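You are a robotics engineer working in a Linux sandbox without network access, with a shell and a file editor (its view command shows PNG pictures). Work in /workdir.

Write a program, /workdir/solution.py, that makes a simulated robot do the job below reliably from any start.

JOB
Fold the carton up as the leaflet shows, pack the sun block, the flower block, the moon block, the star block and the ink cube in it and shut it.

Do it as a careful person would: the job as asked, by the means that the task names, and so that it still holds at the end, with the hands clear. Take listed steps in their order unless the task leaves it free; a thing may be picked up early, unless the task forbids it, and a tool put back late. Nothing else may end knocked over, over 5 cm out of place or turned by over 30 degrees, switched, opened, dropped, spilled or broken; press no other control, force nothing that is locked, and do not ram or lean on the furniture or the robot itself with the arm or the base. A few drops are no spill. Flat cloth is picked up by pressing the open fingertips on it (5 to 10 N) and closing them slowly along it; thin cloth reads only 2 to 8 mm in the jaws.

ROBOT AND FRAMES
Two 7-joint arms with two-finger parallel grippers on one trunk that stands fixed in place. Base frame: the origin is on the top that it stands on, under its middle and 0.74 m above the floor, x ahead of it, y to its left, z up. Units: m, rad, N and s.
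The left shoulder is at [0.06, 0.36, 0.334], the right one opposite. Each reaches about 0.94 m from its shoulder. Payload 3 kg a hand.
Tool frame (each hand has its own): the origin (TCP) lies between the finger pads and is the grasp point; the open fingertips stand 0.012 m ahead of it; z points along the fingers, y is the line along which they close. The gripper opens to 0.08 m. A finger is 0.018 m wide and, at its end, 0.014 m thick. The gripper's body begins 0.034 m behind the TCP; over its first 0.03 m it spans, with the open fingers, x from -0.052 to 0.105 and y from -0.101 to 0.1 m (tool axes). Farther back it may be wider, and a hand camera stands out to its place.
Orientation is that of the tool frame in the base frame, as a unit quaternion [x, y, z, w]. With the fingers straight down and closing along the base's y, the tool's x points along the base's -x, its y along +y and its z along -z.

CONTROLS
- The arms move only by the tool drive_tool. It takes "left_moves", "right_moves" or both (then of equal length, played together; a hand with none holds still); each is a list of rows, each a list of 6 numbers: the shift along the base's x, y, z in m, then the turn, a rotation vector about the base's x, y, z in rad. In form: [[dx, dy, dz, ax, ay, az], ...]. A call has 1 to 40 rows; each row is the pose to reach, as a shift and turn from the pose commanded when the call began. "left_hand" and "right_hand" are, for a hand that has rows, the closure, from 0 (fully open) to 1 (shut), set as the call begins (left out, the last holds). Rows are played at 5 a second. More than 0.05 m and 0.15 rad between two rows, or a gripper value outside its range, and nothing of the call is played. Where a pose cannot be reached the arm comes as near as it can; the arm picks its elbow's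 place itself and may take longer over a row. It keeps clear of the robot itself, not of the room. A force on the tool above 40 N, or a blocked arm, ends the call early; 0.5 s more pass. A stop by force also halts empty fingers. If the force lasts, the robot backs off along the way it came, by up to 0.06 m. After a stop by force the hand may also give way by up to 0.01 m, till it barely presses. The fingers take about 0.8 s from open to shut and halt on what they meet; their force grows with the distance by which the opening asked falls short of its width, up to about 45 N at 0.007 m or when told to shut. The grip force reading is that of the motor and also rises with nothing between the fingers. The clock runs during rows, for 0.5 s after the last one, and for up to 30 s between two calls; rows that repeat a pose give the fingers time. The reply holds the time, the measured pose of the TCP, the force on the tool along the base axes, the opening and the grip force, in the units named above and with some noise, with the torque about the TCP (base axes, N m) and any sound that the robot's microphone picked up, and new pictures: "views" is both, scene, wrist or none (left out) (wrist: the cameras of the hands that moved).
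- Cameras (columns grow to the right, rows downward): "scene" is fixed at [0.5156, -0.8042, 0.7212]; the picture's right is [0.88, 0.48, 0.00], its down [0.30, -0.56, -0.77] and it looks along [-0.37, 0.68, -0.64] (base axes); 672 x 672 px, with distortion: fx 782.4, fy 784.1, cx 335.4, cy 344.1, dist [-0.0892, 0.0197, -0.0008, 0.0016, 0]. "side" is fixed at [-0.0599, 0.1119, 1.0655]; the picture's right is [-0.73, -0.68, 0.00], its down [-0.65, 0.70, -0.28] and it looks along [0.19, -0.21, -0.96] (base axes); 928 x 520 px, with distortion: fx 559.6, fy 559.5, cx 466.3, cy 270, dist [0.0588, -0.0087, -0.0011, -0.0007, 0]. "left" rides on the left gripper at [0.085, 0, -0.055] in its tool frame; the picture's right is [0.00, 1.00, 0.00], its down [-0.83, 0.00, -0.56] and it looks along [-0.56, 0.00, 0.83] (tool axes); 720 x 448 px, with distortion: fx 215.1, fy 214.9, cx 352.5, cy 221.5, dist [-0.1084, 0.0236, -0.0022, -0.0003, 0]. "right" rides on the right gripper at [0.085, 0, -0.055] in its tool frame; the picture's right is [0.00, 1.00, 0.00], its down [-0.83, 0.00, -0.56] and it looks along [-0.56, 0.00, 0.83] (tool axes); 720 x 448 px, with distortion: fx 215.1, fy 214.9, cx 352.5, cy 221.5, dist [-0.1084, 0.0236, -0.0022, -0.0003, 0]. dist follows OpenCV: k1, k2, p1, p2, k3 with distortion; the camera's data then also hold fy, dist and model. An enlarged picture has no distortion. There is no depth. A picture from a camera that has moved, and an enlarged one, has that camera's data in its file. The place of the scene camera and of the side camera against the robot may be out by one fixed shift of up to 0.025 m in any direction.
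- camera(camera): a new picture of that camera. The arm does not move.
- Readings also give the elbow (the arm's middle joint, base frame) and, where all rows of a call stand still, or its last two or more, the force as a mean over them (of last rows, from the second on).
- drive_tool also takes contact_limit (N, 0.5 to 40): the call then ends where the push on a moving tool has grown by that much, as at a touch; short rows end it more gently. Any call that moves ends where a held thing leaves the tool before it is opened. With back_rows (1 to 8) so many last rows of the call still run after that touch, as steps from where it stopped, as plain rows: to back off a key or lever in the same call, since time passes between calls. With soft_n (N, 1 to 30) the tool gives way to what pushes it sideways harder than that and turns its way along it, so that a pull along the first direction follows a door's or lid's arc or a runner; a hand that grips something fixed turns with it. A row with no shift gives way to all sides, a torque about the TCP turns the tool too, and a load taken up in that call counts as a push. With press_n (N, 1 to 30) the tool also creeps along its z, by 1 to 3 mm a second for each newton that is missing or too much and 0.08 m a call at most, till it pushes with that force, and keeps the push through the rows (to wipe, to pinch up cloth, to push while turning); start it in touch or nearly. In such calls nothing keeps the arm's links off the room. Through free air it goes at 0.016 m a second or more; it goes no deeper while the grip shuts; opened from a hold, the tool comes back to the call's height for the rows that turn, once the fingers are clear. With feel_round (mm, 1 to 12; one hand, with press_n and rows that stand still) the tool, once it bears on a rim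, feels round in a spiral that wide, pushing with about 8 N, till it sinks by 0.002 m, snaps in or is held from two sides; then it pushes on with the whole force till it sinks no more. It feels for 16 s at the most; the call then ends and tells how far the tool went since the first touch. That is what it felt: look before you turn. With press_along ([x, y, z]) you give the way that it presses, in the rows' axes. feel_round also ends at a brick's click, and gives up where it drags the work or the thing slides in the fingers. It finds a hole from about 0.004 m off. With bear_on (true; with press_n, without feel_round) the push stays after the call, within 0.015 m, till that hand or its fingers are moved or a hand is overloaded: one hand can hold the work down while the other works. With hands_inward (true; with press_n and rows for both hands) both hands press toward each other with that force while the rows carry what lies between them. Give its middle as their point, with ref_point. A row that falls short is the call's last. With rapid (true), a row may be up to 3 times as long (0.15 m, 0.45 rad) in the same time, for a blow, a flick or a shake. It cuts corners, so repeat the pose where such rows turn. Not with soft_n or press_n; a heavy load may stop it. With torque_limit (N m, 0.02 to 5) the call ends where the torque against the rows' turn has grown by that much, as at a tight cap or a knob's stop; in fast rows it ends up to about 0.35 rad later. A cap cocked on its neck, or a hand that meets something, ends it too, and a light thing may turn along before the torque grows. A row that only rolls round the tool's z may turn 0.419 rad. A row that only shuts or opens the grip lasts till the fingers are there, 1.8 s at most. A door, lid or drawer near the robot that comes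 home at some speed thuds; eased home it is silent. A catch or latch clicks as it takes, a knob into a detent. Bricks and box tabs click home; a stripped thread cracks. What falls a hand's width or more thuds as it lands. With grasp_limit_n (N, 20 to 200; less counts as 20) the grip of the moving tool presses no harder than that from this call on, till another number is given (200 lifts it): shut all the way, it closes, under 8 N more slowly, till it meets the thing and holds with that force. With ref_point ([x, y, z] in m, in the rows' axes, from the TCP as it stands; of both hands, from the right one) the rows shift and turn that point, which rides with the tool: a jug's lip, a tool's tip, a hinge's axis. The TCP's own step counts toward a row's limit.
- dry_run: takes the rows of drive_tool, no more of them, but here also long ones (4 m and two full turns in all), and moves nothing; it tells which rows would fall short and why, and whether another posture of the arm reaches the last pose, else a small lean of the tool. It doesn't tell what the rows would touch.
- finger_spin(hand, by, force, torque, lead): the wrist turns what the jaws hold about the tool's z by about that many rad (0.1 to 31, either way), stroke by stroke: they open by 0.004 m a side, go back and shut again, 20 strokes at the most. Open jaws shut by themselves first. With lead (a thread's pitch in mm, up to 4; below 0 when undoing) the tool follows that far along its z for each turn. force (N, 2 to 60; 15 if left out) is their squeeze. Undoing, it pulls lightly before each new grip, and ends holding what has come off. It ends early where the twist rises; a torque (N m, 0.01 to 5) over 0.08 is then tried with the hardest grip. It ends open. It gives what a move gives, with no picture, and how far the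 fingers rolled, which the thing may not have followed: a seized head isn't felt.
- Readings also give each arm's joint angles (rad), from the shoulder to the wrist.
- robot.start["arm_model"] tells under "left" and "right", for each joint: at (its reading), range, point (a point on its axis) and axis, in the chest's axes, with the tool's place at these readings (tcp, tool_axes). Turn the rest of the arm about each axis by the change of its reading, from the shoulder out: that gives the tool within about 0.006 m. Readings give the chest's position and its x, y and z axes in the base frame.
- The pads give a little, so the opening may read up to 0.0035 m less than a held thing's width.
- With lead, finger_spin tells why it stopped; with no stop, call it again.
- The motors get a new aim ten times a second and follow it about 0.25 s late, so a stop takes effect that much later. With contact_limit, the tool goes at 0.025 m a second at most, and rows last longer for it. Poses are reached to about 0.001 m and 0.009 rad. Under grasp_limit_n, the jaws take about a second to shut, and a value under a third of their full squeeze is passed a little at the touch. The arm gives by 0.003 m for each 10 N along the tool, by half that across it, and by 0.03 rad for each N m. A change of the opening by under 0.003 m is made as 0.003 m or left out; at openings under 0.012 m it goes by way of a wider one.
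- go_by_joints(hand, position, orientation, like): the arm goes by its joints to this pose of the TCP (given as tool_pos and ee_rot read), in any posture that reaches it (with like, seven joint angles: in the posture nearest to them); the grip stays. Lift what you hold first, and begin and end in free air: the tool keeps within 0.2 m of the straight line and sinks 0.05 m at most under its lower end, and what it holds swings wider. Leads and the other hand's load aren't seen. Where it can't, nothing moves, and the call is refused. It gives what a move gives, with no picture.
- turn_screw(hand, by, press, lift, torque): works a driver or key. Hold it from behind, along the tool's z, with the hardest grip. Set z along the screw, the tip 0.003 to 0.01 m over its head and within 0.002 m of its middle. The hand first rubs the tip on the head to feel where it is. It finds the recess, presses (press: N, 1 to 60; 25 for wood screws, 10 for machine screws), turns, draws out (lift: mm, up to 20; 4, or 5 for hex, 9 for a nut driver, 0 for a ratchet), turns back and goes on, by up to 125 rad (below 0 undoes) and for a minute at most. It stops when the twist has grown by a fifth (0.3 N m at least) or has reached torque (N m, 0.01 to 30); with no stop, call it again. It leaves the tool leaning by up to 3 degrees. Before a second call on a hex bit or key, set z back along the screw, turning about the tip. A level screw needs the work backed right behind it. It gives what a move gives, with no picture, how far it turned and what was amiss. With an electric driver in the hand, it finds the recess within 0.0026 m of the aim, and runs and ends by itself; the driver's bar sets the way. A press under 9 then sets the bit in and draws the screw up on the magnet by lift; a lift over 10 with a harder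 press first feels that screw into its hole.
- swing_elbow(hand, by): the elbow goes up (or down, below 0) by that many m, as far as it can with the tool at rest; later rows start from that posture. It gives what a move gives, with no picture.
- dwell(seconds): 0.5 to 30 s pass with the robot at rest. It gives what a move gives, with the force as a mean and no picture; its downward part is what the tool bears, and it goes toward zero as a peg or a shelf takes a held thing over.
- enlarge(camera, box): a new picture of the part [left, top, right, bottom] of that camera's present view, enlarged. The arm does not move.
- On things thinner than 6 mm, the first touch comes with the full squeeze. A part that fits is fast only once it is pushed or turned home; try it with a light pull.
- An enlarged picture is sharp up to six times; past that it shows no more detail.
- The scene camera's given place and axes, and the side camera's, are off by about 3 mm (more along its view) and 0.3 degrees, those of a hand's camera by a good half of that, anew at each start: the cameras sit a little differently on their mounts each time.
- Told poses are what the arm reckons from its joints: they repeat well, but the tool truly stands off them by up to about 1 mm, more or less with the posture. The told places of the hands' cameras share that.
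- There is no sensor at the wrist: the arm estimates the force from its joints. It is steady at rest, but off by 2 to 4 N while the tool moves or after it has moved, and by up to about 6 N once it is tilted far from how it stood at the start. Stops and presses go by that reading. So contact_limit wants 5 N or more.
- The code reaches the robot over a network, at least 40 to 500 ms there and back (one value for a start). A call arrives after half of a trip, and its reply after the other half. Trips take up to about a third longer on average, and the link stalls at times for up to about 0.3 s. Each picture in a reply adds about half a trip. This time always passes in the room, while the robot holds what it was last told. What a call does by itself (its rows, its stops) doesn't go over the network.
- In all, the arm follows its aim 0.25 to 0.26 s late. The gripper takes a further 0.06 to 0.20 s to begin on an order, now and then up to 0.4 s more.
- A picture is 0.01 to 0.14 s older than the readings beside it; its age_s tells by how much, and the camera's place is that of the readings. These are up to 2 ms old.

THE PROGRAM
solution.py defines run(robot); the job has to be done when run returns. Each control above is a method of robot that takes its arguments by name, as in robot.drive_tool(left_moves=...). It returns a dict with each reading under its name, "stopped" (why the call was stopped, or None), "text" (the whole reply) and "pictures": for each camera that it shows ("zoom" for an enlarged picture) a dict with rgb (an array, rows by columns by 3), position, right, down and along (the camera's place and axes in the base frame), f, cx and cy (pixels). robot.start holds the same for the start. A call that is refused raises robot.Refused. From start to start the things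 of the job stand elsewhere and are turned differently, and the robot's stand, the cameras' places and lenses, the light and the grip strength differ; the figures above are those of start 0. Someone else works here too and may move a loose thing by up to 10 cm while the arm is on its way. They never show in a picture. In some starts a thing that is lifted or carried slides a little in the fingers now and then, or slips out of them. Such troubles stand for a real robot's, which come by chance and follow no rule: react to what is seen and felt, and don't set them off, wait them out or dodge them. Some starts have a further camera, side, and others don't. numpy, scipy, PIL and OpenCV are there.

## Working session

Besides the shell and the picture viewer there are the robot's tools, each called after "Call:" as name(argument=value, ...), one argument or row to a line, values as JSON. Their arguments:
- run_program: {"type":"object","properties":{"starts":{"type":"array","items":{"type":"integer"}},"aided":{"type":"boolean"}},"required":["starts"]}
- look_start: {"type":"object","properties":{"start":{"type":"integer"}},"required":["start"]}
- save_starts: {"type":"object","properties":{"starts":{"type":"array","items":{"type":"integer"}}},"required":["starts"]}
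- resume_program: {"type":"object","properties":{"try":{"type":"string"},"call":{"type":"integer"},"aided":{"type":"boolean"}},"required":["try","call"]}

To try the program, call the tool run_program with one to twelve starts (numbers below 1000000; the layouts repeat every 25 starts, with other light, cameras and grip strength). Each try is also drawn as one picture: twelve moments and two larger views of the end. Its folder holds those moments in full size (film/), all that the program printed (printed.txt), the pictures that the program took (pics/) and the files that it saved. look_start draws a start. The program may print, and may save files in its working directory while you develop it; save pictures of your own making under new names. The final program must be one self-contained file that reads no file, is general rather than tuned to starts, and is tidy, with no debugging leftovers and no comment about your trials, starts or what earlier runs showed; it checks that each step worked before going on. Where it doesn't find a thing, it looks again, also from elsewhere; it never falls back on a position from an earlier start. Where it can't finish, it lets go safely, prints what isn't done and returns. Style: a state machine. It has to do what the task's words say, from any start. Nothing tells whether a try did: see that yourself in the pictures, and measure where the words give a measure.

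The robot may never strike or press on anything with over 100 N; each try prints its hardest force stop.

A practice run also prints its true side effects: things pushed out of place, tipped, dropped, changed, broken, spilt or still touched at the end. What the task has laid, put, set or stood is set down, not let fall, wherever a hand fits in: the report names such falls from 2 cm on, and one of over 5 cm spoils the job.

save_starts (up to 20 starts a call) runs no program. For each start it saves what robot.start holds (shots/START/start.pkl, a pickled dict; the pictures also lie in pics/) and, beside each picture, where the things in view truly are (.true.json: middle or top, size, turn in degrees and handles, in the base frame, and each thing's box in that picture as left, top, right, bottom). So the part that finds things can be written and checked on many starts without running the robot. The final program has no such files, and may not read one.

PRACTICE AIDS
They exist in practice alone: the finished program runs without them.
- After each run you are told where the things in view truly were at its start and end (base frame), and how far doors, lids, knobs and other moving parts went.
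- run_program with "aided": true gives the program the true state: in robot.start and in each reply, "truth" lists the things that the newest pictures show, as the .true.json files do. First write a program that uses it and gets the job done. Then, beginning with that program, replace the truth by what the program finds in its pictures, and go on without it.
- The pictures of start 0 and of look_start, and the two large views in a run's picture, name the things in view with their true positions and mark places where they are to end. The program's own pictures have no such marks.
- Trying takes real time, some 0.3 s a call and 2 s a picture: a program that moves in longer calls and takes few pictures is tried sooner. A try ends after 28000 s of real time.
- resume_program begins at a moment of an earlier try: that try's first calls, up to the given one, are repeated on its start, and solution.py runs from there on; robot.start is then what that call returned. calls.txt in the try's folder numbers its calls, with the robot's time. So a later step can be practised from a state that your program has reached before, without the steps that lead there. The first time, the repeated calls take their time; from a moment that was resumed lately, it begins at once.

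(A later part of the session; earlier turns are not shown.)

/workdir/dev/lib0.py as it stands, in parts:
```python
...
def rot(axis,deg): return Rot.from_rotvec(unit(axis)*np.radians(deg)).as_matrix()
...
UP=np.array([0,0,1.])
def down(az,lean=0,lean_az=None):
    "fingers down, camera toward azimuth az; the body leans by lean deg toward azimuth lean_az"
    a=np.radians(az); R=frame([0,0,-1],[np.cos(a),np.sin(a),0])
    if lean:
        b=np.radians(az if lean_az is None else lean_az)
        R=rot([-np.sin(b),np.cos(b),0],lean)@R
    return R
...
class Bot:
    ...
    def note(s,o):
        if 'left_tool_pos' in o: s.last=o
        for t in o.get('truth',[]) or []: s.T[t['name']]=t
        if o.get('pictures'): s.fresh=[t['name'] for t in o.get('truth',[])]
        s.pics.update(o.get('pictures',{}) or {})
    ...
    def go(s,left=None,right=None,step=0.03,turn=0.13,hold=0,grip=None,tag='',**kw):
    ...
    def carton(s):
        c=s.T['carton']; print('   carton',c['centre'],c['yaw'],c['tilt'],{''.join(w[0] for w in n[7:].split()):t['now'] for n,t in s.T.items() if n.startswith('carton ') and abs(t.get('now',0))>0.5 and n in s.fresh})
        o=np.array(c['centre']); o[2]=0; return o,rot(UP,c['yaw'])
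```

View /workdir/v/leaf.png

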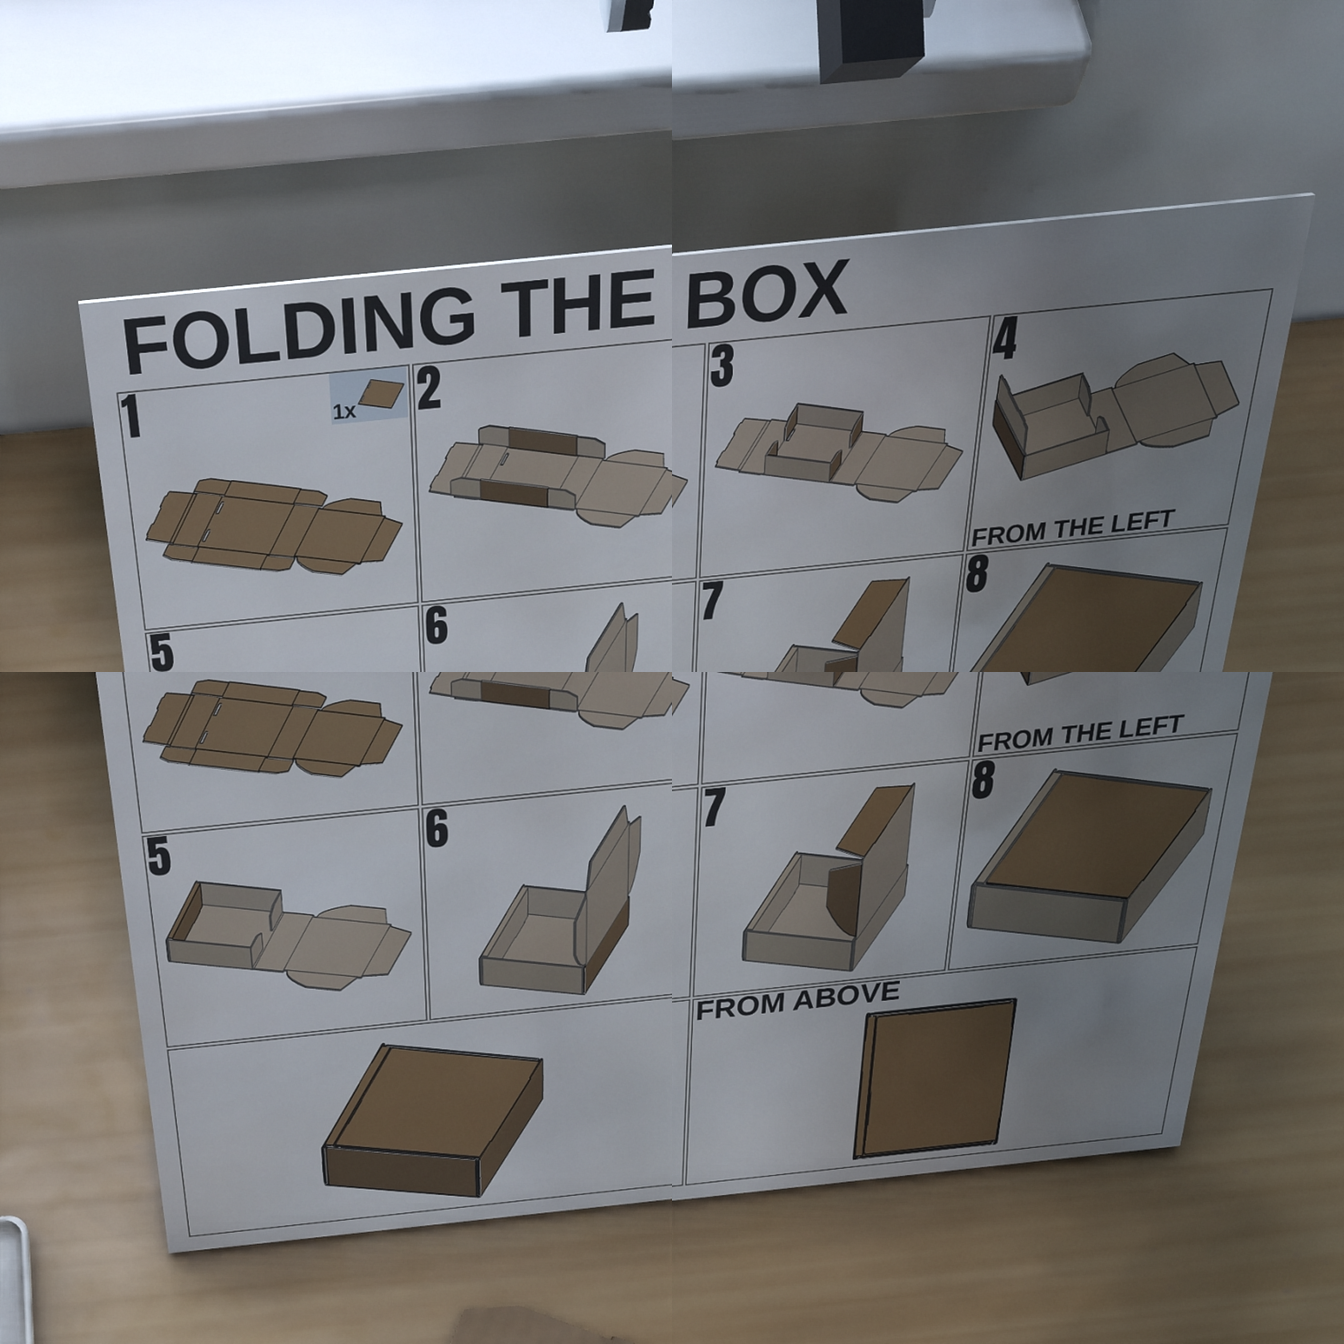

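View /workdir/v/rect.png

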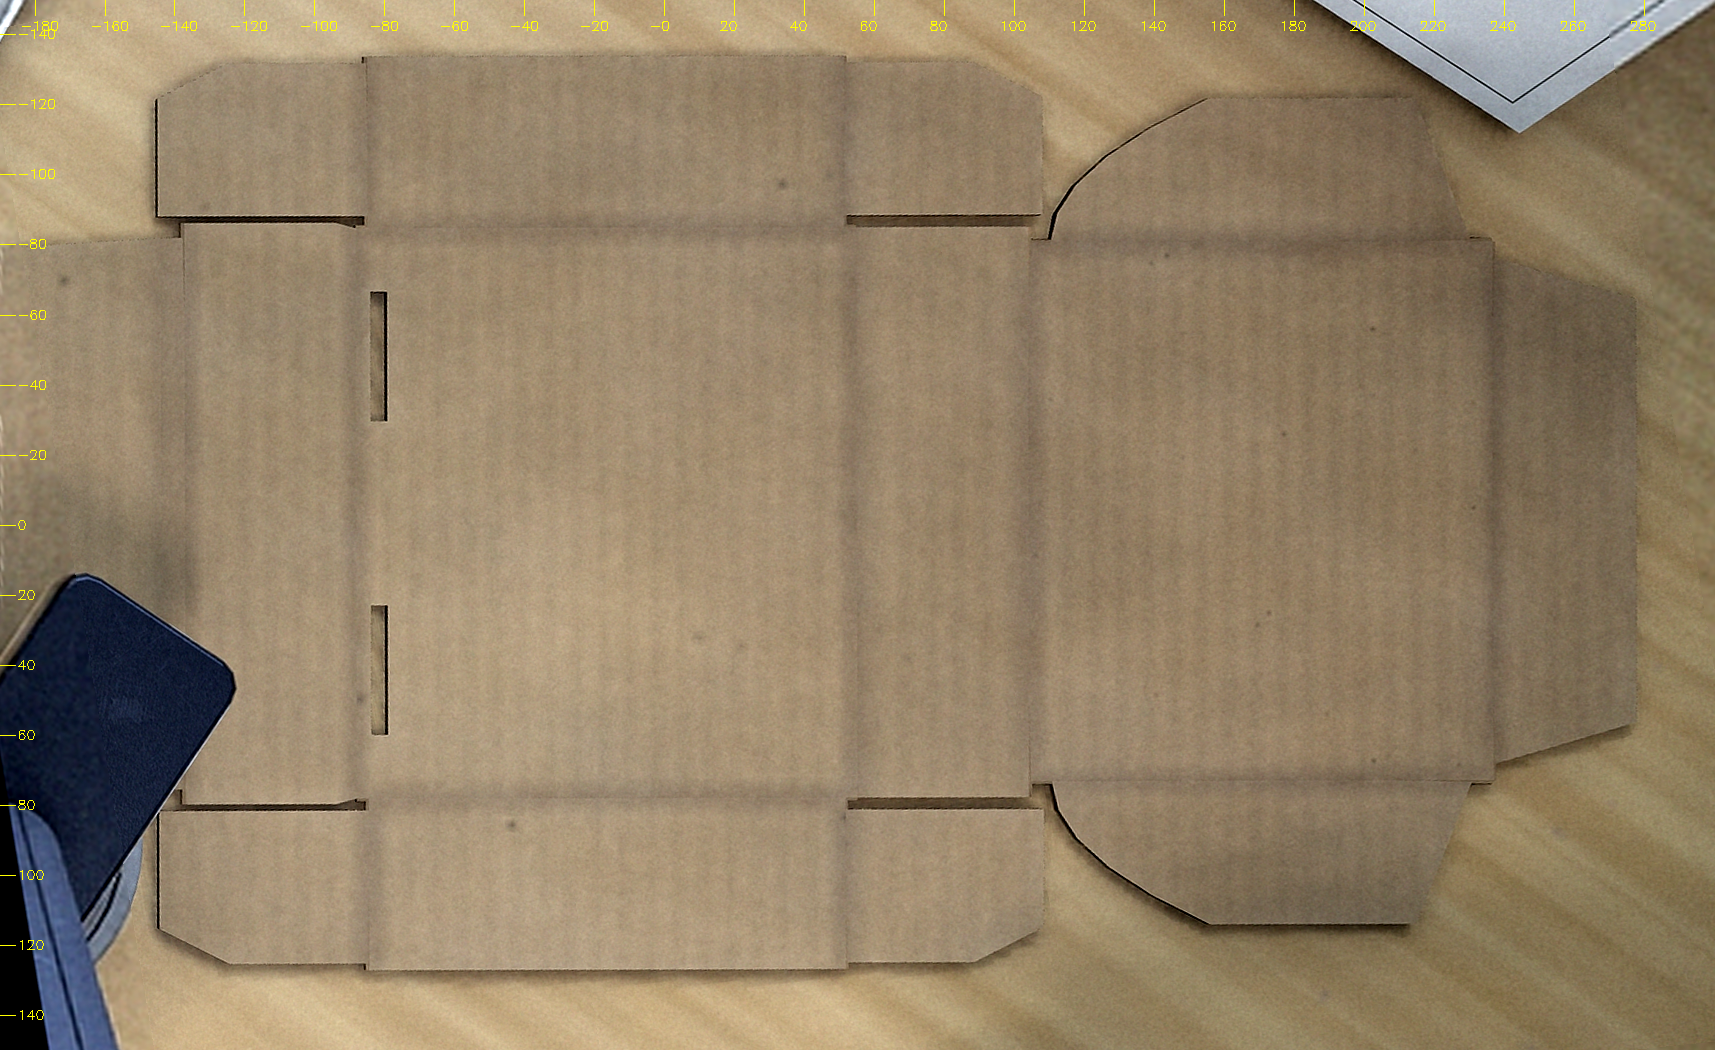

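```bash
cd /workdir; cat > dev/e5.py <<'EOF'
def run(robot):
    b=Bot(robot)
    o=np.array([0.2443,-0.093,0]); C=rot(UP,-165)
    W=lambda u,v,z: o+C@np.array([u,v,z])
    RL=down(195,0); RH=down(15,10)
    b.go(left=[(W(0.145,0,0.1),RL)],grip={'left':1})
    b.go(left=(np.array([0.12,0.0,0.2]),RL),right=(np.array([0.36,-0.2,0.36]),down(290)),grip={'right':1})
    b.go(right=(W(-0.06,0,0.3),RH))
    b.go(right=(W(-0.06,0,0.02),RH),left=[(W(0.145,0,0.1),RL),(W(0.145,0,0.02),RL)])
    b.go(right=(W(-0.06,0,0.012),RH),left=(W(0.145,0,0.0138),RL),step=0.002,hold=1,tag='hold')
    def rep(): b.note(robot.enlarge(camera='left',box=[160,150,560,399])); b.carton()
    def P(dn,z,lean=0): 
        R=down(195,lean); return (W(0.1303+dn,0,0.001+z)+R@[0.0088,0,-0.0128],R)
    b.go(left=[P(0.002,0),P(0,0),P(-0.0015,0)],hold=1,tag='edge')
    def A(t,lean=0): return P(-0.002-t*0.00002-0.0485*(1-np.cos(np.radians(t))),0.0485*np.sin(np.radians(t)),lean)
    b.go(left=[A(t) for t in (1,2,4,6,9,12,15)],hold=1,tag='up'); rep()
    b.go(left=[A(t) for t in range(18,31,3)],hold=1,tag='30'); rep()
    b.go(left=[A(t,0) for t in range(33,61,3)],hold=1,tag='60'); rep()
    def Q(th,h,lean=0):
        t=np.radians(th); return P(-0.0485+(h-0.0015)/np.tan(t)+0.0015/np.sin(t),h,lean)
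    b.go(left=[Q(90,0.035)],step=0.004,hold=1,tag='90'); rep()
    b.go(left=[P(0.005,0.02,0)],step=0.01,hold=1,tag='release'); rep()
    robot.dwell(seconds=5); rep()
    b.go(left=[P(-0.02,0.01),Q(90,0.025),Q(120,0.025)],step=0.005,hold=1,tag='120'); rep()
    b.go(left=[Q(90,0.025),P(0.0,0.02,0)],step=0.01,hold=1,tag='release'); rep()
    robot.dwell(seconds=5); rep()
    b.go(left=[Q(90,0.025),Q(120,0.025),Q(145,0.02)],step=0.005,hold=1,tag='145'); rep()
    b.go(left=[Q(120,0.025),Q(90,0.025),P(0.0,0.02,0)],step=0.01,hold=1,tag='release'); rep()
    robot.dwell(seconds=5); rep()
EOF
cat dev/lib0.py dev/e5.py > solution.py
```

```text
(no output)
```

Call:
run_program(
  starts=[20],
  aided=true,
)

```text
start 20: the program ran to its end; ended at 31 s after 14 calls; force stops 1, the hardest at 40 N; side effects: gift box is still touched; picture: runs/015_start20/film.png
truly, at the start (base frame, m): carton middle [0.244, -0.093, 0.002], turned -165.0 degrees; sun block middle [0.041, 0.163, 0.014], turned -95.0 degrees; carton inside top [0.245, -0.095, 0.003], turned -165.0 degrees; flower block middle [0.102, 0.158, 0.014], turned -95.0 degrees; moon block middle [0.223, 0.149, 0.014], turned -95.0 degrees; star block middle [0.284, 0.144, 0.014], turned -95.0 degrees; ink cube middle [0.162, 0.153, 0.014], turned -95.0 degrees; box folding leaflet middle [0.515, -0.046, 0.133], turned -88.0 degrees; yellow t-shirt middle [0.481, 0.35, 0.036], its own corners (two of the hem, then the upper outer ends) [[0.402, 0.345, 0.005], [0.474, 0.353, 0.005], [0.53, 0.251, 0.005], [0.426, 0.426, 0.005]], the middle of its top edge [0.565, 0.327, 0.009], 20% lying open; blue basket middle [0.478, 0.34, 0.04], turned -90.0 degrees; carton left side middle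 [0.347, -0.066, 0.002], turned to -0.0 degrees (shut 90.0, open 0.0); carton left front ear middle [0.322, 0.028, 0.002], turned to -0.0 degrees (shut 90.0, open 0.0); carton left back ear middle [0.371, -0.159, 0.002], turned to 0.0 degrees (shut 90.0, open 0.0); order tray middle [0.162, 0.153, 0.005], turned -5.0 degrees
truly, at the end (base frame, m): carton middle [0.247, -0.092, 0.002], turned -165.0 degrees; sun block middle [0.041, 0.163, 0.014], turned -95.0 degrees; carton inside top [0.247, -0.094, 0.003], turned -165.0 degrees; flower block middle [0.102, 0.158, 0.014], turned -95.0 degrees; moon block middle [0.223, 0.149, 0.014], turned -95.0 degrees; star block middle [0.284, 0.144, 0.014], turned -95.0 degrees; ink cube middle [0.162, 0.153, 0.014], turned -95.0 degrees; carton right side middle [0.144, -0.12, 0.002], turned to 0.1 degrees (shut 90.0, open 0.0); carton left side middle [0.349, -0.065, 0.002], turned to 1.4 degrees (shut 90.0, open 0.0); carton right back ear middle [0.17, -0.213, 0.002], turned to 0.4 degrees (shut 90.0, open 0.0); carton left back ear middle [0.374, -0.157, 0.002], turned to 0.1 degrees (shut 90.0, open 0.0); carton right front ear middle [0.119, -0.026, 0.002], turned to 0.0 degrees (shut 90.0, open 0.0); carton left front ear middle [0.324, 0.029, 0.002], turned to 0.0 degrees (shut 90.0, open 0.0); carton front wall middle [0.222, 0.001, 0.002], turned to 0.0 degrees (shut 90.0, open 0.0); carton back wall middle [0.272, -0.185, 0.002], turned to 0.6 degrees (shut 90.0, open 0.0); carton wall top middle [0.214, 0.027, 0.002], turned to -0.0 degrees (shut 90.0, open 0.0)
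truly, parts that move: carton left side turns from 90 (shut) to 0 (open) degrees: -0 at the start, -0 to 3.1 on the way, 1.4 at the end; carton left front ear turns from 90 (shut) to 0 (open) degrees: -0 at the start, -0 to -0 on the way, 0 at the end; carton left back ear turns from 90 (shut) to 0 (open) degrees: 0 at the start, 0 to 0.1 on the way, 0.1 at the end; carton right side turns from 90 (shut) to 0 (open) degrees: -0 at the start, -0 to 13.4 on the way, 0.1 at the end; carton right back ear turns from 90 (shut) to 0 (open) degrees: 0 at the start, 0 to 0.4 on the way, 0.4 at the end; carton right front ear turns from 90 (shut) to 0 (open) degrees: -0 at the start, -0 to -0 on the way, 0 at the end; carton back wall turns from 90 (shut) to 0 (open) degrees: -0 at the start, -0 to 1.1 on the way, 0.6 at the end; carton front wall turns from 90 (shut) to 0 (open) degrees: -0 at the start, -0 to 0.1 on the way, 0 at the end
```

```bash
cd /workdir; cat $(ls -td runs/*|head -1)/log.txt | cut -c1-220
```

```text
[] #2 t=6.0 
   l p=[ 0.1044 -0.1307  0.0993] err=[ 0.2 -0.2 -0.7] 0.3deg F=[0.1, -0.3, -0.8] op=0.0 g=23.8 q=[ 2.13  0.34 -0.6   2.4   0.41  0.49  1.44]
[] #3 t=11.0 
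   l p=[0.1195 0.0001 0.1993] err=[-0.5  0.1 -0.7] 0.3deg F=[-0.6, -0.7, -1.0] op=0.0 g=23.1 q=[ 1.18 -0.34  0.26  2.81  0.13  0.66  1.58]
   r p=[ 0.3595 -0.1999  0.3596] err=[-0.5  0.1 -0.4] 0.2deg F=[-0.3, -0.6, -0.9] op=0.0 g=30.9 q=[ 0.53 -0.69 -0.03  2.63 -0.02  1.19 -1.41]
[] #4 t=14.1 
   r p=[ 0.3021 -0.078   0.3002] err=[-0.2 -0.5  0.2] 0.4deg F=[2.8, -0.2, 0.3] op=0.0 g=30.4 q=[ 1.   -0.42 -0.17  2.56  0.03  1.14 -2.57]
[] #5 t=18.0 
   l p=[ 0.1047 -0.1308  0.0196] err=[ 0.5 -0.3 -0.4] 0.1deg F=[-0.5, 1.2, -0.1] op=0.0 g=23.5 q=[ 1.62  0.49 -0.11  2.38  0.19  0.28  1.6 ]
   r p=[ 0.3019 -0.0779  0.0199] err=[-0.4 -0.4 -0.1] 0.1deg F=[0.5, 0.3, 1.3] op=0.0 g=30.7 q=[ 0.99  0.33 -0.09  2.66  0.44  0.32 -2.92]
[hold] #6 t=19.7 
   l p=[ 0.1043 -0.1307  0.0137] err=[ 0.1 -0.2 -0.1] 0.2deg F=[-0.3, -0.2, 0.1] op=0.0 g=23.2 q=[ 1.62  0.51 -0.1   2.37  0.2   0.26  1.6 ]
   r p=[ 0.3019 -0.078   0.0167] err=[-0.4 -0.5  4.7] 0.2deg F=[-3.1, -4.6, 17.1] op=0.0 g=30.4 q=[ 0.99  0.35 -0.08  2.66  0.44  0.31 -2.93]
[edge] #7 t=21.1 
   l p=[ 0.1096 -0.1293  0.0137] err=[-1.8 -0.7 -0.1] 0.3deg F=[-5.5, -1.5, 0.1] op=0.0 g=23.5 q=[ 1.6   0.51 -0.1   2.37  0.2   0.26  1.59]
[up] #8 t=23.3 
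   l p=[ 0.1116 -0.1285  0.0262] err=[-2.2 -0.5 -0.2] 0.3deg F=[-6.7, -1.8, -3.7] op=0.0 g=23.9 q=[ 1.61  0.47 -0.11  2.39  0.19  0.28  1.59]
   carton [0.247, -0.092, 0.004] -165.0 1 {'ls': 1.6, 'rs': 7.2, 'bw': 0.6}
[30] #10 t=25.4 
   l p=[ 0.1147 -0.1277  0.0383] err=[-4.  -1.1  0.3] 0.4deg F=[-11.5, -3.5, -2.2] op=0.0 g=23.3 q=[ 1.61  0.44 -0.12  2.4   0.18  0.31  1.58]
   carton [0.248, -0.092, 0.006] -165.0 3 {'ls': 3.1, 'rs': 13.4, 'bw': 1.1}
[60] #12 t=26.6 STOP stopped in row 1 (right hand): the force on the tool passed its limit at 40 N (the readings are from after the
   l p=[ 0.1165 -0.1273  0.0378] err=[-20.   -5.4 -18. ] 0.3deg F=[0.3, 0.0, 0.6] op=0.0 g=23.5 q=[ 1.66  0.44 -0.17  2.4   0.24  0.31  1.54]
    ['stops so far: 1, the hardest at 40 N']
   carton [0.247, -0.092, 0.002] -165.0 0 {'ls': 1.4, 'bw': 0.7}
[90] #14 t=30.3 
   l p=[ 0.1524 -0.1182  0.0484] err=[-2.9 -1.4 -0.4] 0.3deg F=[-0.4, -0.4, -1.0] op=0.0 g=23.6 q=[ 1.99  0.48 -0.52  2.39  0.63  0.4   1.19]
    ['left hand out of reach, approached as far as the arm can: row 11 (row 11: the arm would meet the other arm; short by 0.003 m and 0.0 rad)', 'stops so far: 1, the hardest at 40 N']
```

```bash
cd /workdir; cat > dev/e6.py <<'EOF'
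def run(robot):
    b=Bot(robot)
    o=np.array([0.2443,-0.093,0]); C=rot(UP,-165)
    W=lambda u,v,z: o+C@np.array([u,v,z])
    def rep(): b.note(robot.enlarge(camera='left',box=[60,40,660,413])); b.carton()
    def P(s,dn,z,lean=0):
        R=down(195,lean*s); return (W(s*(0.1303+dn),0.015,0.001+z)+R@[s*0.0088,0,-0.0128],R)
    b.go(left=[P(1,0.01,0.1)],right=[(np.array([0.5,-0.05,0.38]),down(180)),P(-1,-0.03,0.3)],grip={'left':0.4,'right':0.4})
    b.go(left=[P(1,0.006,0.01)],right=[P(-1,0.006,0.1),P(-1,0.006,0.01)])
    def both(seq,**kw): return b.go(left=[P(1,*a) for a in seq],right=[P(-1,*a) for a in seq],hold=1,**kw)
    both([(0.006,0.0),(0.002,0),(0,0),(-0.0015,0)],step=0.003,tag='edge')
    both([(-0.0015,0.03)],step=0.004,tag='lifted'); rep()
    for d in (0.003,0.005,0.007,0.010):
        both([(-d,0.03)],step=0.001,tag=f'sq {d}'); rep()
    A=lambda t:(-0.001-0.0485*(1-np.cos(np.radians(t))),min(0.04,0.0485*np.sin(np.radians(t))))
    both([A(t) for t in range(42,61,3)],tag='60'); rep()
    both([A(t) for t in range(63,76,3)],tag='75'); rep()
    both([(0.004,0.02)],step=0.005,tag='release'); rep()
    robot.dwell(seconds=5); rep()
EOF
cat dev/lib0.py dev/e6.py > solution.py
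```

```text
(no output)
```

Call:
run_program(
  starts=[20],
  aided=true,
)

```text
start 20: the program ran to its end; ended at 35 s after 21 calls; force stops 0; side effects: none; picture: runs/016_start20/film.png
truly, at the start (base frame, m): carton middle [0.244, -0.093, 0.002], turned -165.0 degrees; sun block middle [0.041, 0.163, 0.014], turned -95.0 degrees; carton inside top [0.245, -0.095, 0.003], turned -165.0 degrees; flower block middle [0.102, 0.158, 0.014], turned -95.0 degrees; moon block middle [0.223, 0.149, 0.014], turned -95.0 degrees; star block middle [0.284, 0.144, 0.014], turned -95.0 degrees; ink cube middle [0.162, 0.153, 0.014], turned -95.0 degrees; box folding leaflet middle [0.515, -0.046, 0.133], turned -88.0 degrees; yellow t-shirt middle [0.481, 0.35, 0.036], its own corners (two of the hem, then the upper outer ends) [[0.402, 0.345, 0.005], [0.474, 0.353, 0.005], [0.53, 0.251, 0.005], [0.426, 0.426, 0.005]], the middle of its top edge [0.565, 0.327, 0.009], 20% lying open; blue basket middle [0.478, 0.34, 0.04], turned -90.0 degrees; carton left side middle [0.347, -0.066, 0.002], turned to -0.0 degrees (shut 90.0, open 0.0); carton left front ear middle [0.322, 0.028, 0.002], turned to -0.0 degrees (shut 90.0, open 0.0); carton left back ear middle [0.371, -0.159, 0.002], turned to 0.0 degrees (shut 90.0, open 0.0); order tray middle [0.162, 0.153, 0.005], turned -5.0 degrees
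truly, at the end (base frame, m): carton middle [0.238, -0.097, 0.002], turned -165.0 degrees; sun block middle [0.041, 0.163, 0.014], turned -95.0 degrees; carton inside top [0.239, -0.099, 0.003], turned -165.0 degrees; flower block middle [0.102, 0.158, 0.014], turned -95.0 degrees; moon block middle [0.223, 0.149, 0.014], turned -95.0 degrees; star block middle [0.284, 0.144, 0.014], turned -95.0 degrees; ink cube middle [0.162, 0.153, 0.014], turned -95.0 degrees; carton right side middle [0.137, -0.125, 0.008], turned to 15.7 degrees (shut 90.0, open 0.0); carton left side middle [0.334, -0.071, 0.019], turned to 45.1 degrees (shut 90.0, open 0.0); carton right back ear middle [0.162, -0.217, 0.008], turned to -0.0 degrees (shut 90.0, open 0.0); carton left back ear middle [0.359, -0.164, 0.019], turned to -0.5 degrees (shut 90.0, open 0.0); carton right front ear middle [0.111, -0.031, 0.008], turned to -0.0 degrees (shut 90.0, open 0.0); carton left front ear middle [0.308, 0.023, 0.019], turned to -0.0 degrees (shut 90.0, open 0.0); box folding leaflet middle [0.516, -0.045, 0.133], turned -88.0 degrees; carton back wall middle [0.263, -0.19, 0.002], turned to -0.0 degrees (shut 90.0, open 0.0); carton front wall middle [0.213, -0.004, 0.002], turned to 0.8 degrees (shut 90.0, open 0.0)
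truly, parts that move: carton left side turns from 90 (shut) to 0 (open) degrees: -0 at the start, -0 to 92.2 on the way, 45.1 at the end; carton left front ear turns from 90 (shut) to 0 (open) degrees: -0 at the start, -0 to -0 on the way, -0 at the end; carton left back ear turns from 90 (shut) to 0 (open) degrees: 0 at the start, -0.5 to 0 on the way, -0.5 at the end; carton right side turns from 90 (shut) to 0 (open) degrees: -0 at the start, -0 to 15.7 on the way, 15.7 at the end; carton right back ear turns from 90 (shut) to 0 (open) degrees: 0 at the start, 0 to 0 on the way, -0 at the end; carton right front ear turns from 90 (shut) to 0 (open) degrees: -0 at the start, -0 to -0 on the way, -0 at the end; carton back wall turns from 90 (shut) to 0 (open) degrees: -0 at the start, -0.8 to 2.4 on the way, -0 at the end; carton right lid wing turns from 90 (shut) to 0 (open) degrees: 0 at the start, 0 to 0 on the way, 0 at the end
```

```bash
cd /workdir; cat $(ls -td runs/*|head -1)/log.txt | cut -c1-220
```

```text
[] #2 t=7.0 
   l p=[ 0.1039 -0.1464  0.1136] err=[-0.3 -0.3 -0.2] 0.2deg F=[0.3, -0.1, -1.0] op=0.048 g=0.0 q=[ 1.99  0.3  -0.48  2.37  0.28  0.52  1.55]
   r p=[ 0.3529 -0.08    0.3135] err=[-0.7 -0.7 -0.3] 0.3deg F=[-0.8, -0.1, 0.4] op=0.048 g=0.1 q=[ 0.6  -0.42  0.15  2.55  0.08  1.    0.44]
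[] #3 t=9.6 
   l p=[ 0.1081 -0.1455  0.024 ] err=[ 0.1 -0.5  0.2] 0.2deg F=[0.3, -0.4, 0.5] op=0.048 g=0.0 q=[ 1.84  0.53 -0.3   2.31  0.45  0.35  1.41]
   r p=[ 0.388  -0.0711  0.0233] err=[-0.3 -1.2 -0.5] 0.2deg F=[-0.4, -1.0, 0.4] op=0.048 g=0.1 q=[ 0.61  0.4   0.08  2.56 -0.16  0.18  0.58]
[edge] #4 t=12.0 
   l p=[ 0.1131 -0.1442  0.0137] err=[-2.2 -1.1 -0.1] 0.2deg F=[-6.7, -1.5, -0.2] op=0.048 g=0.1 q=[ 1.81  0.56 -0.28  2.31  0.47  0.33  1.38]
   r p=[ 0.3837 -0.0712  0.0147] err=[2.6 0.7 0.9] 0.4deg F=[6.2, -1.2, -1.3] op=0.048 g=0.1 q=[ 0.63  0.42  0.06  2.56 -0.17  0.15  0.6 ]
[lifted] #5 t=14.5 
   l p=[ 0.1128 -0.144   0.0436] err=[-2.5 -0.9 -0.2] 0.2deg F=[-4.9, -1.1, -1.4] op=0.048 g=0.6 q=[ 1.85  0.48 -0.33  2.34  0.42  0.38  1.43]
   r p=[ 0.3833 -0.0715  0.0441] err=[2.2 0.4 0.3] 0.4deg F=[7.5, 1.5, -1.1] op=0.048 g=0.3 q=[ 0.6   0.33  0.1   2.59 -0.15  0.22  0.58]
   carton [0.245, -0.094, 0.032] -165.0 0 {'bw': -0.8}
[sq 0.003] #7 t=15.9 
   l p=[ 0.1129 -0.1443  0.0437] err=[-3.8 -1.6 -0.1] 0.3deg F=[-9.4, -2.1, -1.7] op=0.048 g=0.4 q=[ 1.85  0.48 -0.33  2.33  0.42  0.38  1.42]
   r p=[ 0.3833 -0.0717  0.0456] err=[3.7 0.6 1.8] 0.5deg F=[11.0, 2.1, -1.1] op=0.048 g=0.1 q=[ 0.6   0.32  0.1   2.6  -0.15  0.22  0.58]
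   carton [0.245, -0.094, 0.033] -165.0 0 {'bw': -0.8}
[sq 0.005] #9 t=17.3 
   l p=[ 0.1128 -0.1438  0.0439] err=[-5.9 -1.6  0.1] 0.4deg F=[-14.8, -3.1, -1.7] op=0.048 g=0.1 q=[ 1.85  0.48 -0.33  2.34  0.42  0.38  1.42]
   r p=[ 0.383  -0.0712  0.0458] err=[5.3 1.6 2. ] 0.9deg F=[16.0, 3.3, -1.2] op=0.048 g=0.2 q=[ 0.6   0.32  0.09  2.6  -0.15  0.21  0.58]
   carton [0.244, -0.093, 0.033] -165.0 0 {'bw': -0.8}
[sq 0.007] #11 t=18.7 
   l p=[ 0.1132 -0.1439  0.0442] err=[-7.4 -2.2  0.4] 0.5deg F=[-18.0, -3.7, -1.3] op=0.048 g=0.1 q=[ 1.84  0.48 -0.32  2.34  0.42  0.38  1.42]
   r p=[ 0.3831 -0.0712  0.0463] err=[7.3 2.1 2.5] 1.0deg F=[19.4, 3.4, -1.1] op=0.048 g=0.3 q=[ 0.61  0.32  0.09  2.6  -0.16  0.21  0.59]
   carton [0.245, -0.093, 0.032] -165.0 0 {'ls': 2.7, 'rs': 1.3, 'bw': -0.8}
[sq 0.01] #13 t=20.4 
   l p=[ 0.1194 -0.1423  0.0441] err=[-4.1 -1.4  0.3] 0.4deg F=[-9.5, -2.1, 0.3] op=0.048 g=0.2 q=[ 1.84  0.48 -0.33  2.34  0.42  0.38  1.41]
   r p=[ 0.3762 -0.0733  0.0459] err=[3.3 0.8 2.1] 0.5deg F=[9.1, 0.7, 2.9] op=0.048 g=0.0 q=[ 0.61  0.31  0.1   2.62 -0.15  0.21  0.59]
   carton [0.249, -0.092, 0.01] -165.0 6 {'ls': 46.3, 'rs': 9.1, 'bw': 2.0}
[60] #15 t=22.8 
   l p=[ 0.1312 -0.1388  0.0544] err=[-7.  -1.8  0.6] 0.4deg F=[-15.7, -1.8, 1.1] op=0.048 g=0.2 q=[ 1.83  0.44 -0.35  2.35  0.4   0.39  1.4 ]
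   r p=[ 0.3621 -0.076   0.061 ] err=[3.9 2.  7.2] 0.5deg F=[8.7, -0.7, 15.6] op=0.048 g=0.4 q=[ 0.6   0.24  0.12  2.66 -0.13  0.23  0.59]
   carton [0.26, -0.089, 0.014] -165.0 9 {'ls': 83.0, 'rs': 9.9, 'bw': 2.4, 'fw': 1.2}
[75] #17 t=25.6 
   l p=[ 0.1495 -0.1339  0.0538] err=[-0.  0.  0.] 0.2deg F=[-0.5, -0.3, 0.1] op=0.048 g=0.0 q=[ 1.83  0.45 -0.38  2.36  0.43  0.39  1.35]
   r p=[ 0.35   -0.0795  0.0628] err=[3.1 1.5 9. ] 0.3deg F=[2.2, -0.9, 24.4] op=0.048 g=0.1 q=[ 1.17  0.23 -0.33  2.69  0.33  0.24  0.27]
   carton [0.261, -0.088, 0.002] -165.0 0 {'ls': 92.2, 'rs': 15.7, 'fw': 0.8}
[release] #19 t=28.6 
   l p=[ 0.1097 -0.1448  0.0335] err=[-0.3 -0.3 -0.3] 0.2deg F=[0.2, 0.2, 0.5] op=0.048 g=0.0 q=[ 1.86  0.51 -0.33  2.32  0.45  0.36  1.41]
   r p=[ 0.3868 -0.0708  0.0335] err=[ 0.4 -0.3 -0.3] 0.1deg F=[0.3, 0.1, 1.0] op=0.048 g=0.0 q=[ 1.04  0.38 -0.24  2.56  0.41  0.23  0.17]
   carton [0.238, -0.097, 0.002] -165.0 0 {'ls': 45.1, 'rs': 15.7, 'fw': 0.8}
   carton [0.238, -0.097, 0.002] -165.0 0 {'ls': 45.1, 'rs': 15.7, 'fw': 0.8}
```

```bash
cd /workdir; cat runs/016_start20/calls.txt | cut -c1-150 | tail -8; cat > dev/e7.py <<'EOF'
def run(robot):
    b=Bot(robot)
    o=np.array([0.238,-0.097,0]); C=rot(UP,-165)
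    W=lambda u,v,z: o+C@np.array([u,v,z])
    def rep(): b.note(robot.enlarge(camera='right',box=[60,40,660,413])); b.carton()
    RL=down(195,15); RR=down(195,-22)
    tip=lambda R,p,x=0:(p-R@[x,0,0.0128],R)
    def Q(th,r):
        t=np.radians(th); return tip(RR,W(-0.0818-r*np.cos(t)-0.0015*np.sin(t),0.015,0.0015+r*np.sin(t)-0.0015*np.cos(t)),0.0088)
    b.go(left=[tip(RL,W(0.145,0.03,0.05)),tip(RL,W(0.06,0.03,0.05)),tip(RL,W(0.06,0.03,0.01))],right=[tip(RR,W(-0.14,0.015,0.012),0.0088)],grip={'left':1})
    b.go(left=tip(RL,W(0.06,0.03,0.002)),step=0.002,hold=1,tag='hold'); rep()
    back=tip(RR,W(-0.14,0.015,0.02),0.0088)
    for th in (60,75,90,105,120):
        b.go(right=[Q(t,0.035) for t in range(45,th+1,5)],hold=1,tag=f'{th}'); rep()
        b.go(right=[Q(t,0.035) for t in range(th,44,-15)]+[back],hold=1,tag='release'); rep()
    robot.dwell(seconds=20); rep()
EOF
cat dev/lib0.py dev/e7.py > solution.py
```

```text
14 22.8 s drive_tool
15 22.9 s enlarge
16 25.6 s drive_tool
17 25.7 s enlarge
18 28.6 s drive_tool
19 28.7 s enlarge
20 34.4 s dwell
21 34.6 s enlarge
```

Call:
resume_program(
  try="016_start20",
  call=21,
  aided=true,
)

```text
start 20: the program ran to its end; ended at 37 s after 2 calls; force stops 0; side effects: gift box leaflet is still touched; picture: runs/017_start20/film.png
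truly, at the start (base frame, m): carton middle [0.244, -0.093, 0.002], turned -165.0 degrees; sun block middle [0.041, 0.163, 0.014], turned -95.0 degrees; carton inside top [0.245, -0.095, 0.003], turned -165.0 degrees; flower block middle [0.102, 0.158, 0.014], turned -95.0 degrees; moon block middle [0.223, 0.149, 0.014], turned -95.0 degrees; star block middle [0.284, 0.144, 0.014], turned -95.0 degrees; ink cube middle [0.162, 0.153, 0.014], turned -95.0 degrees; box folding leaflet middle [0.515, -0.046, 0.133], turned -88.0 degrees; yellow t-shirt middle [0.481, 0.35, 0.036], its own corners (two of the hem, then the upper outer ends) [[0.402, 0.345, 0.005], [0.474, 0.353, 0.005], [0.53, 0.251, 0.005], [0.426, 0.426, 0.005]], the middle of its top edge [0.565, 0.327, 0.009], 20% lying open; blue basket middle [0.478, 0.34, 0.04], turned -90.0 degrees; carton left side middle [0.347, -0.066, 0.002], turned to -0.0 degrees (shut 90.0, open 0.0); carton left front ear middle [0.322, 0.028, 0.002], turned to -0.0 degrees (shut 90.0, open 0.0); carton left back ear middle [0.371, -0.159, 0.002], turned to 0.0 degrees (shut 90.0, open 0.0); order tray middle [0.162, 0.153, 0.005], turned -5.0 degrees
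truly, at the end (base frame, m): carton middle [0.238, -0.097, 0.002], turned -165.0 degrees; sun block middle [0.041, 0.163, 0.014], turned -95.0 degrees; carton inside top [0.239, -0.099, 0.003], turned -165.0 degrees; flower block middle [0.102, 0.158, 0.014], turned -95.0 degrees; moon block middle [0.223, 0.149, 0.014], turned -95.0 degrees; star block middle [0.284, 0.144, 0.014], turned -95.0 degrees; ink cube middle [0.162, 0.153, 0.014], turned -95.0 degrees; carton left side middle [0.334, -0.071, 0.019], turned to 45.1 degrees (shut 90.0, open 0.0); carton right side middle [0.137, -0.125, 0.008], turned to 15.7 degrees (shut 90.0, open 0.0); carton right back ear middle [0.162, -0.217, 0.008], turned to -0.0 degrees (shut 90.0, open 0.0); carton left back ear middle [0.359, -0.164, 0.019], turned to -0.5 degrees (shut 90.0, open 0.0); carton left front ear middle [0.308, 0.023, 0.019], turned to -0.0 degrees (shut 90.0, open 0.0); carton right front ear middle [0.111, -0.031, 0.008], turned to -0.0 degrees (shut 90.0, open 0.0); box folding leaflet middle [0.529, -0.044, 0.133], turned -88.0 degrees; carton back wall middle [0.263, -0.19, 0.002], turned to -0.0 degrees (shut 90.0, open 0.0); carton right lid wing middle [0.196, -0.306, 0.002], turned to 0.0 degrees (shut 90.0, open 0.0)
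truly, parts that move: carton left side turns from 90 (shut) to 0 (open) degrees: -0 at the start, -0 to 92.2 on the way, 45.1 at the end; carton left front ear turns from 90 (shut) to 0 (open) degrees: -0 at the start, -0 to -0 on the way, -0 at the end; carton left back ear turns from 90 (shut) to 0 (open) degrees: 0 at the start, -0.5 to 0 on the way, -0.5 at the end; carton right side turns from 90 (shut) to 0 (open) degrees: -0 at the start, -0 to 15.7 on the way, 15.7 at the end; carton right back ear turns from 90 (shut) to 0 (open) degrees: 0 at the start, 0 to 0 on the way, -0 at the end; carton right front ear turns from 90 (shut) to 0 (open) degrees: -0 at the start, -0 to -0 on the way, -0 at the end; carton back wall turns from 90 (shut) to 0 (open) degrees: -0 at the start, -0.8 to 2.4 on the way, -0 at the end; carton right lid wing turns from 90 (shut) to 0 (open) degrees: 0 at the start, 0 to 0 on the way, 0 at the end
```

```bash
cd /workdir; cat $(ls -td runs/*|head -1)/log.txt | cut -c1-220
```

```text
[] #2 t=36.5 
   l p=[ 0.1039 -0.161   0.0578] err=[-80.7 -18.6  35.4] 2.7deg F=[-1.0, -0.6, 0.1] op=0.0 g=34.1 q=[ 1.77  0.46 -0.25  2.26 -0.21  0.49  2.  ]
   r p=[ 0.3896 -0.0715  0.0208] err=[-0.   0.4  0.2] 0.5deg F=[1.2, 0.0, 2.7] op=0.048 g=0.1 q=[ 0.95  0.49 -0.24  2.3   0.4   0.75  0.1 ]
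    ["left hand out of reach, approached as far as the arm can: row 3 (row 3: the arm would meet the robot's body; short by 0.006 m and 0.035 rad)"]
```

```bash
cd /workdir; cat > dev/e7.py <<'EOF'
def run(robot):
    b=Bot(robot)
    o=np.array([0.238,-0.097,0]); C=rot(UP,-165)
    W=lambda u,v,z: o+C@np.array([u,v,z])
    def rep(): b.note(robot.enlarge(camera='right',box=[60,40,660,413])); b.carton()
    R=down(195)
    tip=lambda R,p,x=0:(p-R@[x,0,0.0128],R)
    def Q(th,r=0.033):
        t=np.radians(th)
        if th<=90: return tip(R,W(-0.0818-0.0485*np.cos(t)-0.0015*np.sin(t),0.015,0.0015+0.0485*np.sin(t)-0.0485+r),0.0088)
        return tip(R,W(-0.0818-r*np.cos(t)-0.0015*np.sin(t),0.015,0.0015+r*np.sin(t)-0.0015*np.cos(t)),0.0088)
    b.go(left=[tip(R,W(0.133,0.015,0.004),-0.0088),tip(R,W(0.129,0.015,0.004),-0.0088)],right=[Q(40)]); rep()
    back=Q(40)
    for th in (60,75,90,105,120,135):
        b.go(right=[Q(t) for t in range(45,th+1,5)],hold=1,tag=f'{th}'); rep()
        b.go(right=[Q(t) for t in range(th,44,-15)]+[back],hold=1,tag='release'); rep()
    robot.dwell(seconds=20); rep()
EOF
cat dev/lib0.py dev/e7.py > solution.py
```

```text
(no output)
```

Call:
resume_program(
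  try="016_start20",
  call=21,
  aided=true,
)

```text
start 20: the program ran to its end; ended at 89 s after 28 calls; force stops 0; side effects: none; picture: runs/018_start20/film.png
truly, at the start (base frame, m): carton middle [0.244, -0.093, 0.002], turned -165.0 degrees; sun block middle [0.041, 0.163, 0.014], turned -95.0 degrees; carton inside top [0.245, -0.095, 0.003], turned -165.0 degrees; flower block middle [0.102, 0.158, 0.014], turned -95.0 degrees; moon block middle [0.223, 0.149, 0.014], turned -95.0 degrees; star block middle [0.284, 0.144, 0.014], turned -95.0 degrees; ink cube middle [0.162, 0.153, 0.014], turned -95.0 degrees; box folding leaflet middle [0.515, -0.046, 0.133], turned -88.0 degrees; yellow t-shirt middle [0.481, 0.35, 0.036], its own corners (two of the hem, then the upper outer ends) [[0.402, 0.345, 0.005], [0.474, 0.353, 0.005], [0.53, 0.251, 0.005], [0.426, 0.426, 0.005]], the middle of its top edge [0.565, 0.327, 0.009], 20% lying open; blue basket middle [0.478, 0.34, 0.04], turned -90.0 degrees; carton left side middle [0.347, -0.066, 0.002], turned to -0.0 degrees (shut 90.0, open 0.0); carton left front ear middle [0.322, 0.028, 0.002], turned to -0.0 degrees (shut 90.0, open 0.0); carton left back ear middle [0.371, -0.159, 0.002], turned to 0.0 degrees (shut 90.0, open 0.0); order tray middle [0.162, 0.153, 0.005], turned -5.0 degrees
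truly, at the end (base frame, m): carton middle [0.239, -0.097, 0.002], turned -165.0 degrees; sun block middle [0.041, 0.163, 0.014], turned -95.0 degrees; carton inside top [0.24, -0.099, 0.003], turned -165.0 degrees; flower block middle [0.102, 0.158, 0.014], turned -95.0 degrees; moon block middle [0.223, 0.149, 0.014], turned -95.0 degrees; star block middle [0.284, 0.144, 0.014], turned -95.0 degrees; ink cube middle [0.162, 0.153, 0.014], turned -95.0 degrees; carton right side middle [0.138, -0.125, 0.009], turned to 16.9 degrees (shut 90.0, open 0.0); carton left side middle [0.326, -0.074, 0.025], turned to 70.2 degrees (shut 90.0, open 0.0); carton right back ear middle [0.163, -0.217, 0.009], turned to -0.0 degrees (shut 90.0, open 0.0); carton left back ear middle [0.351, -0.167, 0.024], turned to -0.5 degrees (shut 90.0, open 0.0); carton right front ear middle [0.113, -0.03, 0.009], turned to -0.0 degrees (shut 90.0, open 0.0); carton left front ear middle [0.301, 0.02, 0.025], turned to -0.4 degrees (shut 90.0, open 0.0); carton back wall middle [0.264, -0.19, 0.002], turned to -0.0 degrees (shut 90.0, open 0.0); box folding leaflet middle [0.516, -0.045, 0.133], turned -88.0 degrees; carton front wall middle [0.215, -0.004, 0.002], turned to 0.4 degrees (shut 90.0, open 0.0)
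truly, parts that move: carton left side turns from 90 (shut) to 0 (open) degrees: -0 at the start, -0 to 133.1 on the way, 70.2 at the end; carton left front ear turns from 90 (shut) to 0 (open) degrees: -0 at the start, -0.4 to -0 on the way, -0.4 at the end; carton left back ear turns from 90 (shut) to 0 (open) degrees: 0 at the start, -0.5 to 0 on the way, -0.5 at the end; carton right side turns from 90 (shut) to 0 (open) degrees: 15.7 at the start, 15.1 to 17.6 on the way, 16.9 at the end; carton right back ear turns from 90 (shut) to 0 (open) degrees: -0 at the start, -0 to -0 on the way, -0 at the end; carton right front ear turns from 90 (shut) to 0 (open) degrees: -0 at the start, -0 to -0 on the way, -0 at the end; carton back wall turns from 90 (shut) to 0 (open) degrees: -0 at the start, -0 to 0.3 on the way, -0 at the end; carton front wall turns from 90 (shut) to 0 (open) degrees: 0.8 at the start, 0.4 to 0.8 on the way, 0.4 at the end
```

```bash
cd /workdir; cat $(ls -td runs/*|head -1)/log.txt | cut -c1-220
```

```text
[] #2 t=35.7 
   l p=[ 0.1087 -0.1473  0.0173] err=[-0.1 -0.1  0.5] 0.3deg F=[-0.2, -0.3, 0.1] op=0.048 g=0.0 q=[ 1.84  0.56 -0.3   2.3   0.47  0.34  1.4 ]
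   r p=[ 0.3661 -0.0787  0.0305] err=[-0.1 -0.5  0.5] 0.2deg F=[0.8, -0.1, 1.1] op=0.048 g=0.0 q=[ 1.04  0.36 -0.21  2.62  0.43  0.18  0.17]
   carton [0.239, -0.097, 0.002] -165.0 0 {'rs': 15.1, 'ls': 45.1, 'fw': 0.7}
[60] #4 t=37.5 
   r p=[ 0.354  -0.0817  0.0405] err=[-0.1 -0.3 -0.3] 0.1deg F=[0.9, -0.5, 0.0] op=0.048 g=0.4 q=[ 1.09  0.31 -0.24  2.66  0.4   0.19  0.2 ]
   carton [0.239, -0.097, 0.002] -165.0 0 {'rs': 15.8, 'ls': 61.8, 'fw': 0.7}
[release] #6 t=39.1 
   r p=[ 0.3662 -0.0783  0.0299] err=[-0.  -0.1 -0.1] 0.1deg F=[-0.5, -0.1, -0.1] op=0.048 g=0.0 q=[ 1.04  0.36 -0.21  2.62  0.43  0.18  0.17]
   carton [0.239, -0.097, 0.002] -165.0 0 {'rs': 15.7, 'ls': 47.4, 'fw': 0.7}
[75] #8 t=41.6 
   r p=[ 0.3428 -0.0846  0.0464] err=[-0.1 -0.2  0.8] 0.1deg F=[2.5, 0.9, 0.5] op=0.048 g=0.2 q=[ 1.11  0.28 -0.25  2.7   0.39  0.19  0.23]
   carton [0.239, -0.097, 0.003] -165.0 1 {'rs': 16.6, 'ls': 75.6, 'fw': 0.7}
[release] #10 t=43.4 
   r p=[ 0.366  -0.078   0.0297] err=[-0.2  0.2 -0.3] 0.1deg F=[-0.1, -0.5, 1.2] op=0.048 g=0.1 q=[ 1.07  0.37 -0.23  2.61  0.46  0.19  0.14]
   carton [0.239, -0.097, 0.002] -165.0 0 {'rs': 16.2, 'ls': 47.7, 'fw': 0.7}
[90] #12 t=46.4 
   r p=[ 0.3312 -0.0872  0.0479] err=[0.4 0.5 0.6] 0.2deg F=[4.1, -0.2, 0.0] op=0.0482 g=0.1 q=[ 1.16  0.26 -0.28  2.73  0.42  0.18  0.22]
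   carton [0.238, -0.097, 0.002] -165.0 1 {'rs': 17.0, 'ls': 89.8, 'fw': 0.7}
[release] #14 t=48.5 
   r p=[ 0.366  -0.0784  0.0295] err=[-0.2 -0.2 -0.5] 0.1deg F=[0.3, 0.2, 1.0] op=0.048 g=0.1 q=[ 1.06  0.37 -0.22  2.62  0.45  0.19  0.15]
   carton [0.239, -0.097, 0.002] -165.0 0 {'rs': 16.3, 'ls': 48.9, 'fw': 0.7}
[105] #16 t=52.1 
   r p=[ 0.323  -0.0893  0.0473] err=[0.5 0.6 0.7] 0.2deg F=[4.9, 0.9, 0.3] op=0.048 g=0.1 q=[ 1.16  0.25 -0.26  2.75  0.42  0.16  0.24]
   carton [0.238, -0.097, 0.003] -165.0 1 {'rs': 17.6, 'ls': 104.1, 'fw': 0.7}
[release] #18 t=54.3 
   r p=[ 0.366  -0.0781  0.0301] err=[-0.2  0.1  0.1] 0.1deg F=[0.1, -0.8, 0.3] op=0.048 g=0.0 q=[ 1.06  0.36 -0.22  2.62  0.44  0.19  0.16]
   carton [0.239, -0.097, 0.002] -165.0 0 {'rs': 16.6, 'ls': 54.3, 'fw': 0.7}
[120] #20 t=58.5 
   r p=[ 0.3156 -0.0914  0.0442] err=[0.9 0.6 0.6] 0.1deg F=[4.2, 1.3, 2.6] op=0.048 g=0.0 q=[ 1.14  0.25 -0.23  2.77  0.42  0.14  0.24]
   carton [0.238, -0.098, 0.002] -165.0 0 {'rs': 17.1, 'ls': 117.7, 'fw': 0.7}
[release] #22 t=61.0 
   r p=[ 0.3664 -0.0779  0.0296] err=[ 0.2  0.3 -0.4] 0.1deg F=[0.6, -0.6, 0.7] op=0.048 g=0.0 q=[ 1.08  0.37 -0.24  2.61  0.47  0.19  0.14]
   carton [0.239, -0.097, 0.002] -165.0 0 {'rs': 16.8, 'ls': 61.6, 'fw': 0.7}
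[135] #24 t=65.8 
   r p=[ 0.3085 -0.0933  0.0399] err=[0.6 0.5 1.2] 0.1deg F=[2.6, 1.0, 4.2] op=0.048 g=0.3 q=[ 1.15  0.26 -0.22  2.78  0.48  0.12  0.21]
   carton [0.238, -0.098, 0.002] -165.0 0 {'rs': 17.1, 'ls': 133.1}
[release] #26 t=68.4 
   r p=[ 0.366  -0.078   0.0297] err=[-0.2  0.2 -0.3] 0.1deg F=[0.5, -0.9, 1.4] op=0.048 g=0.0 q=[ 1.07  0.37 -0.23  2.61  0.45  0.19  0.15]
   carton [0.239, -0.097, 0.002] -165.0 0 {'rs': 16.9, 'ls': 70.2}
   carton [0.239, -0.097, 0.002] -165.0 0 {'rs': 16.9, 'ls': 70.2}
```

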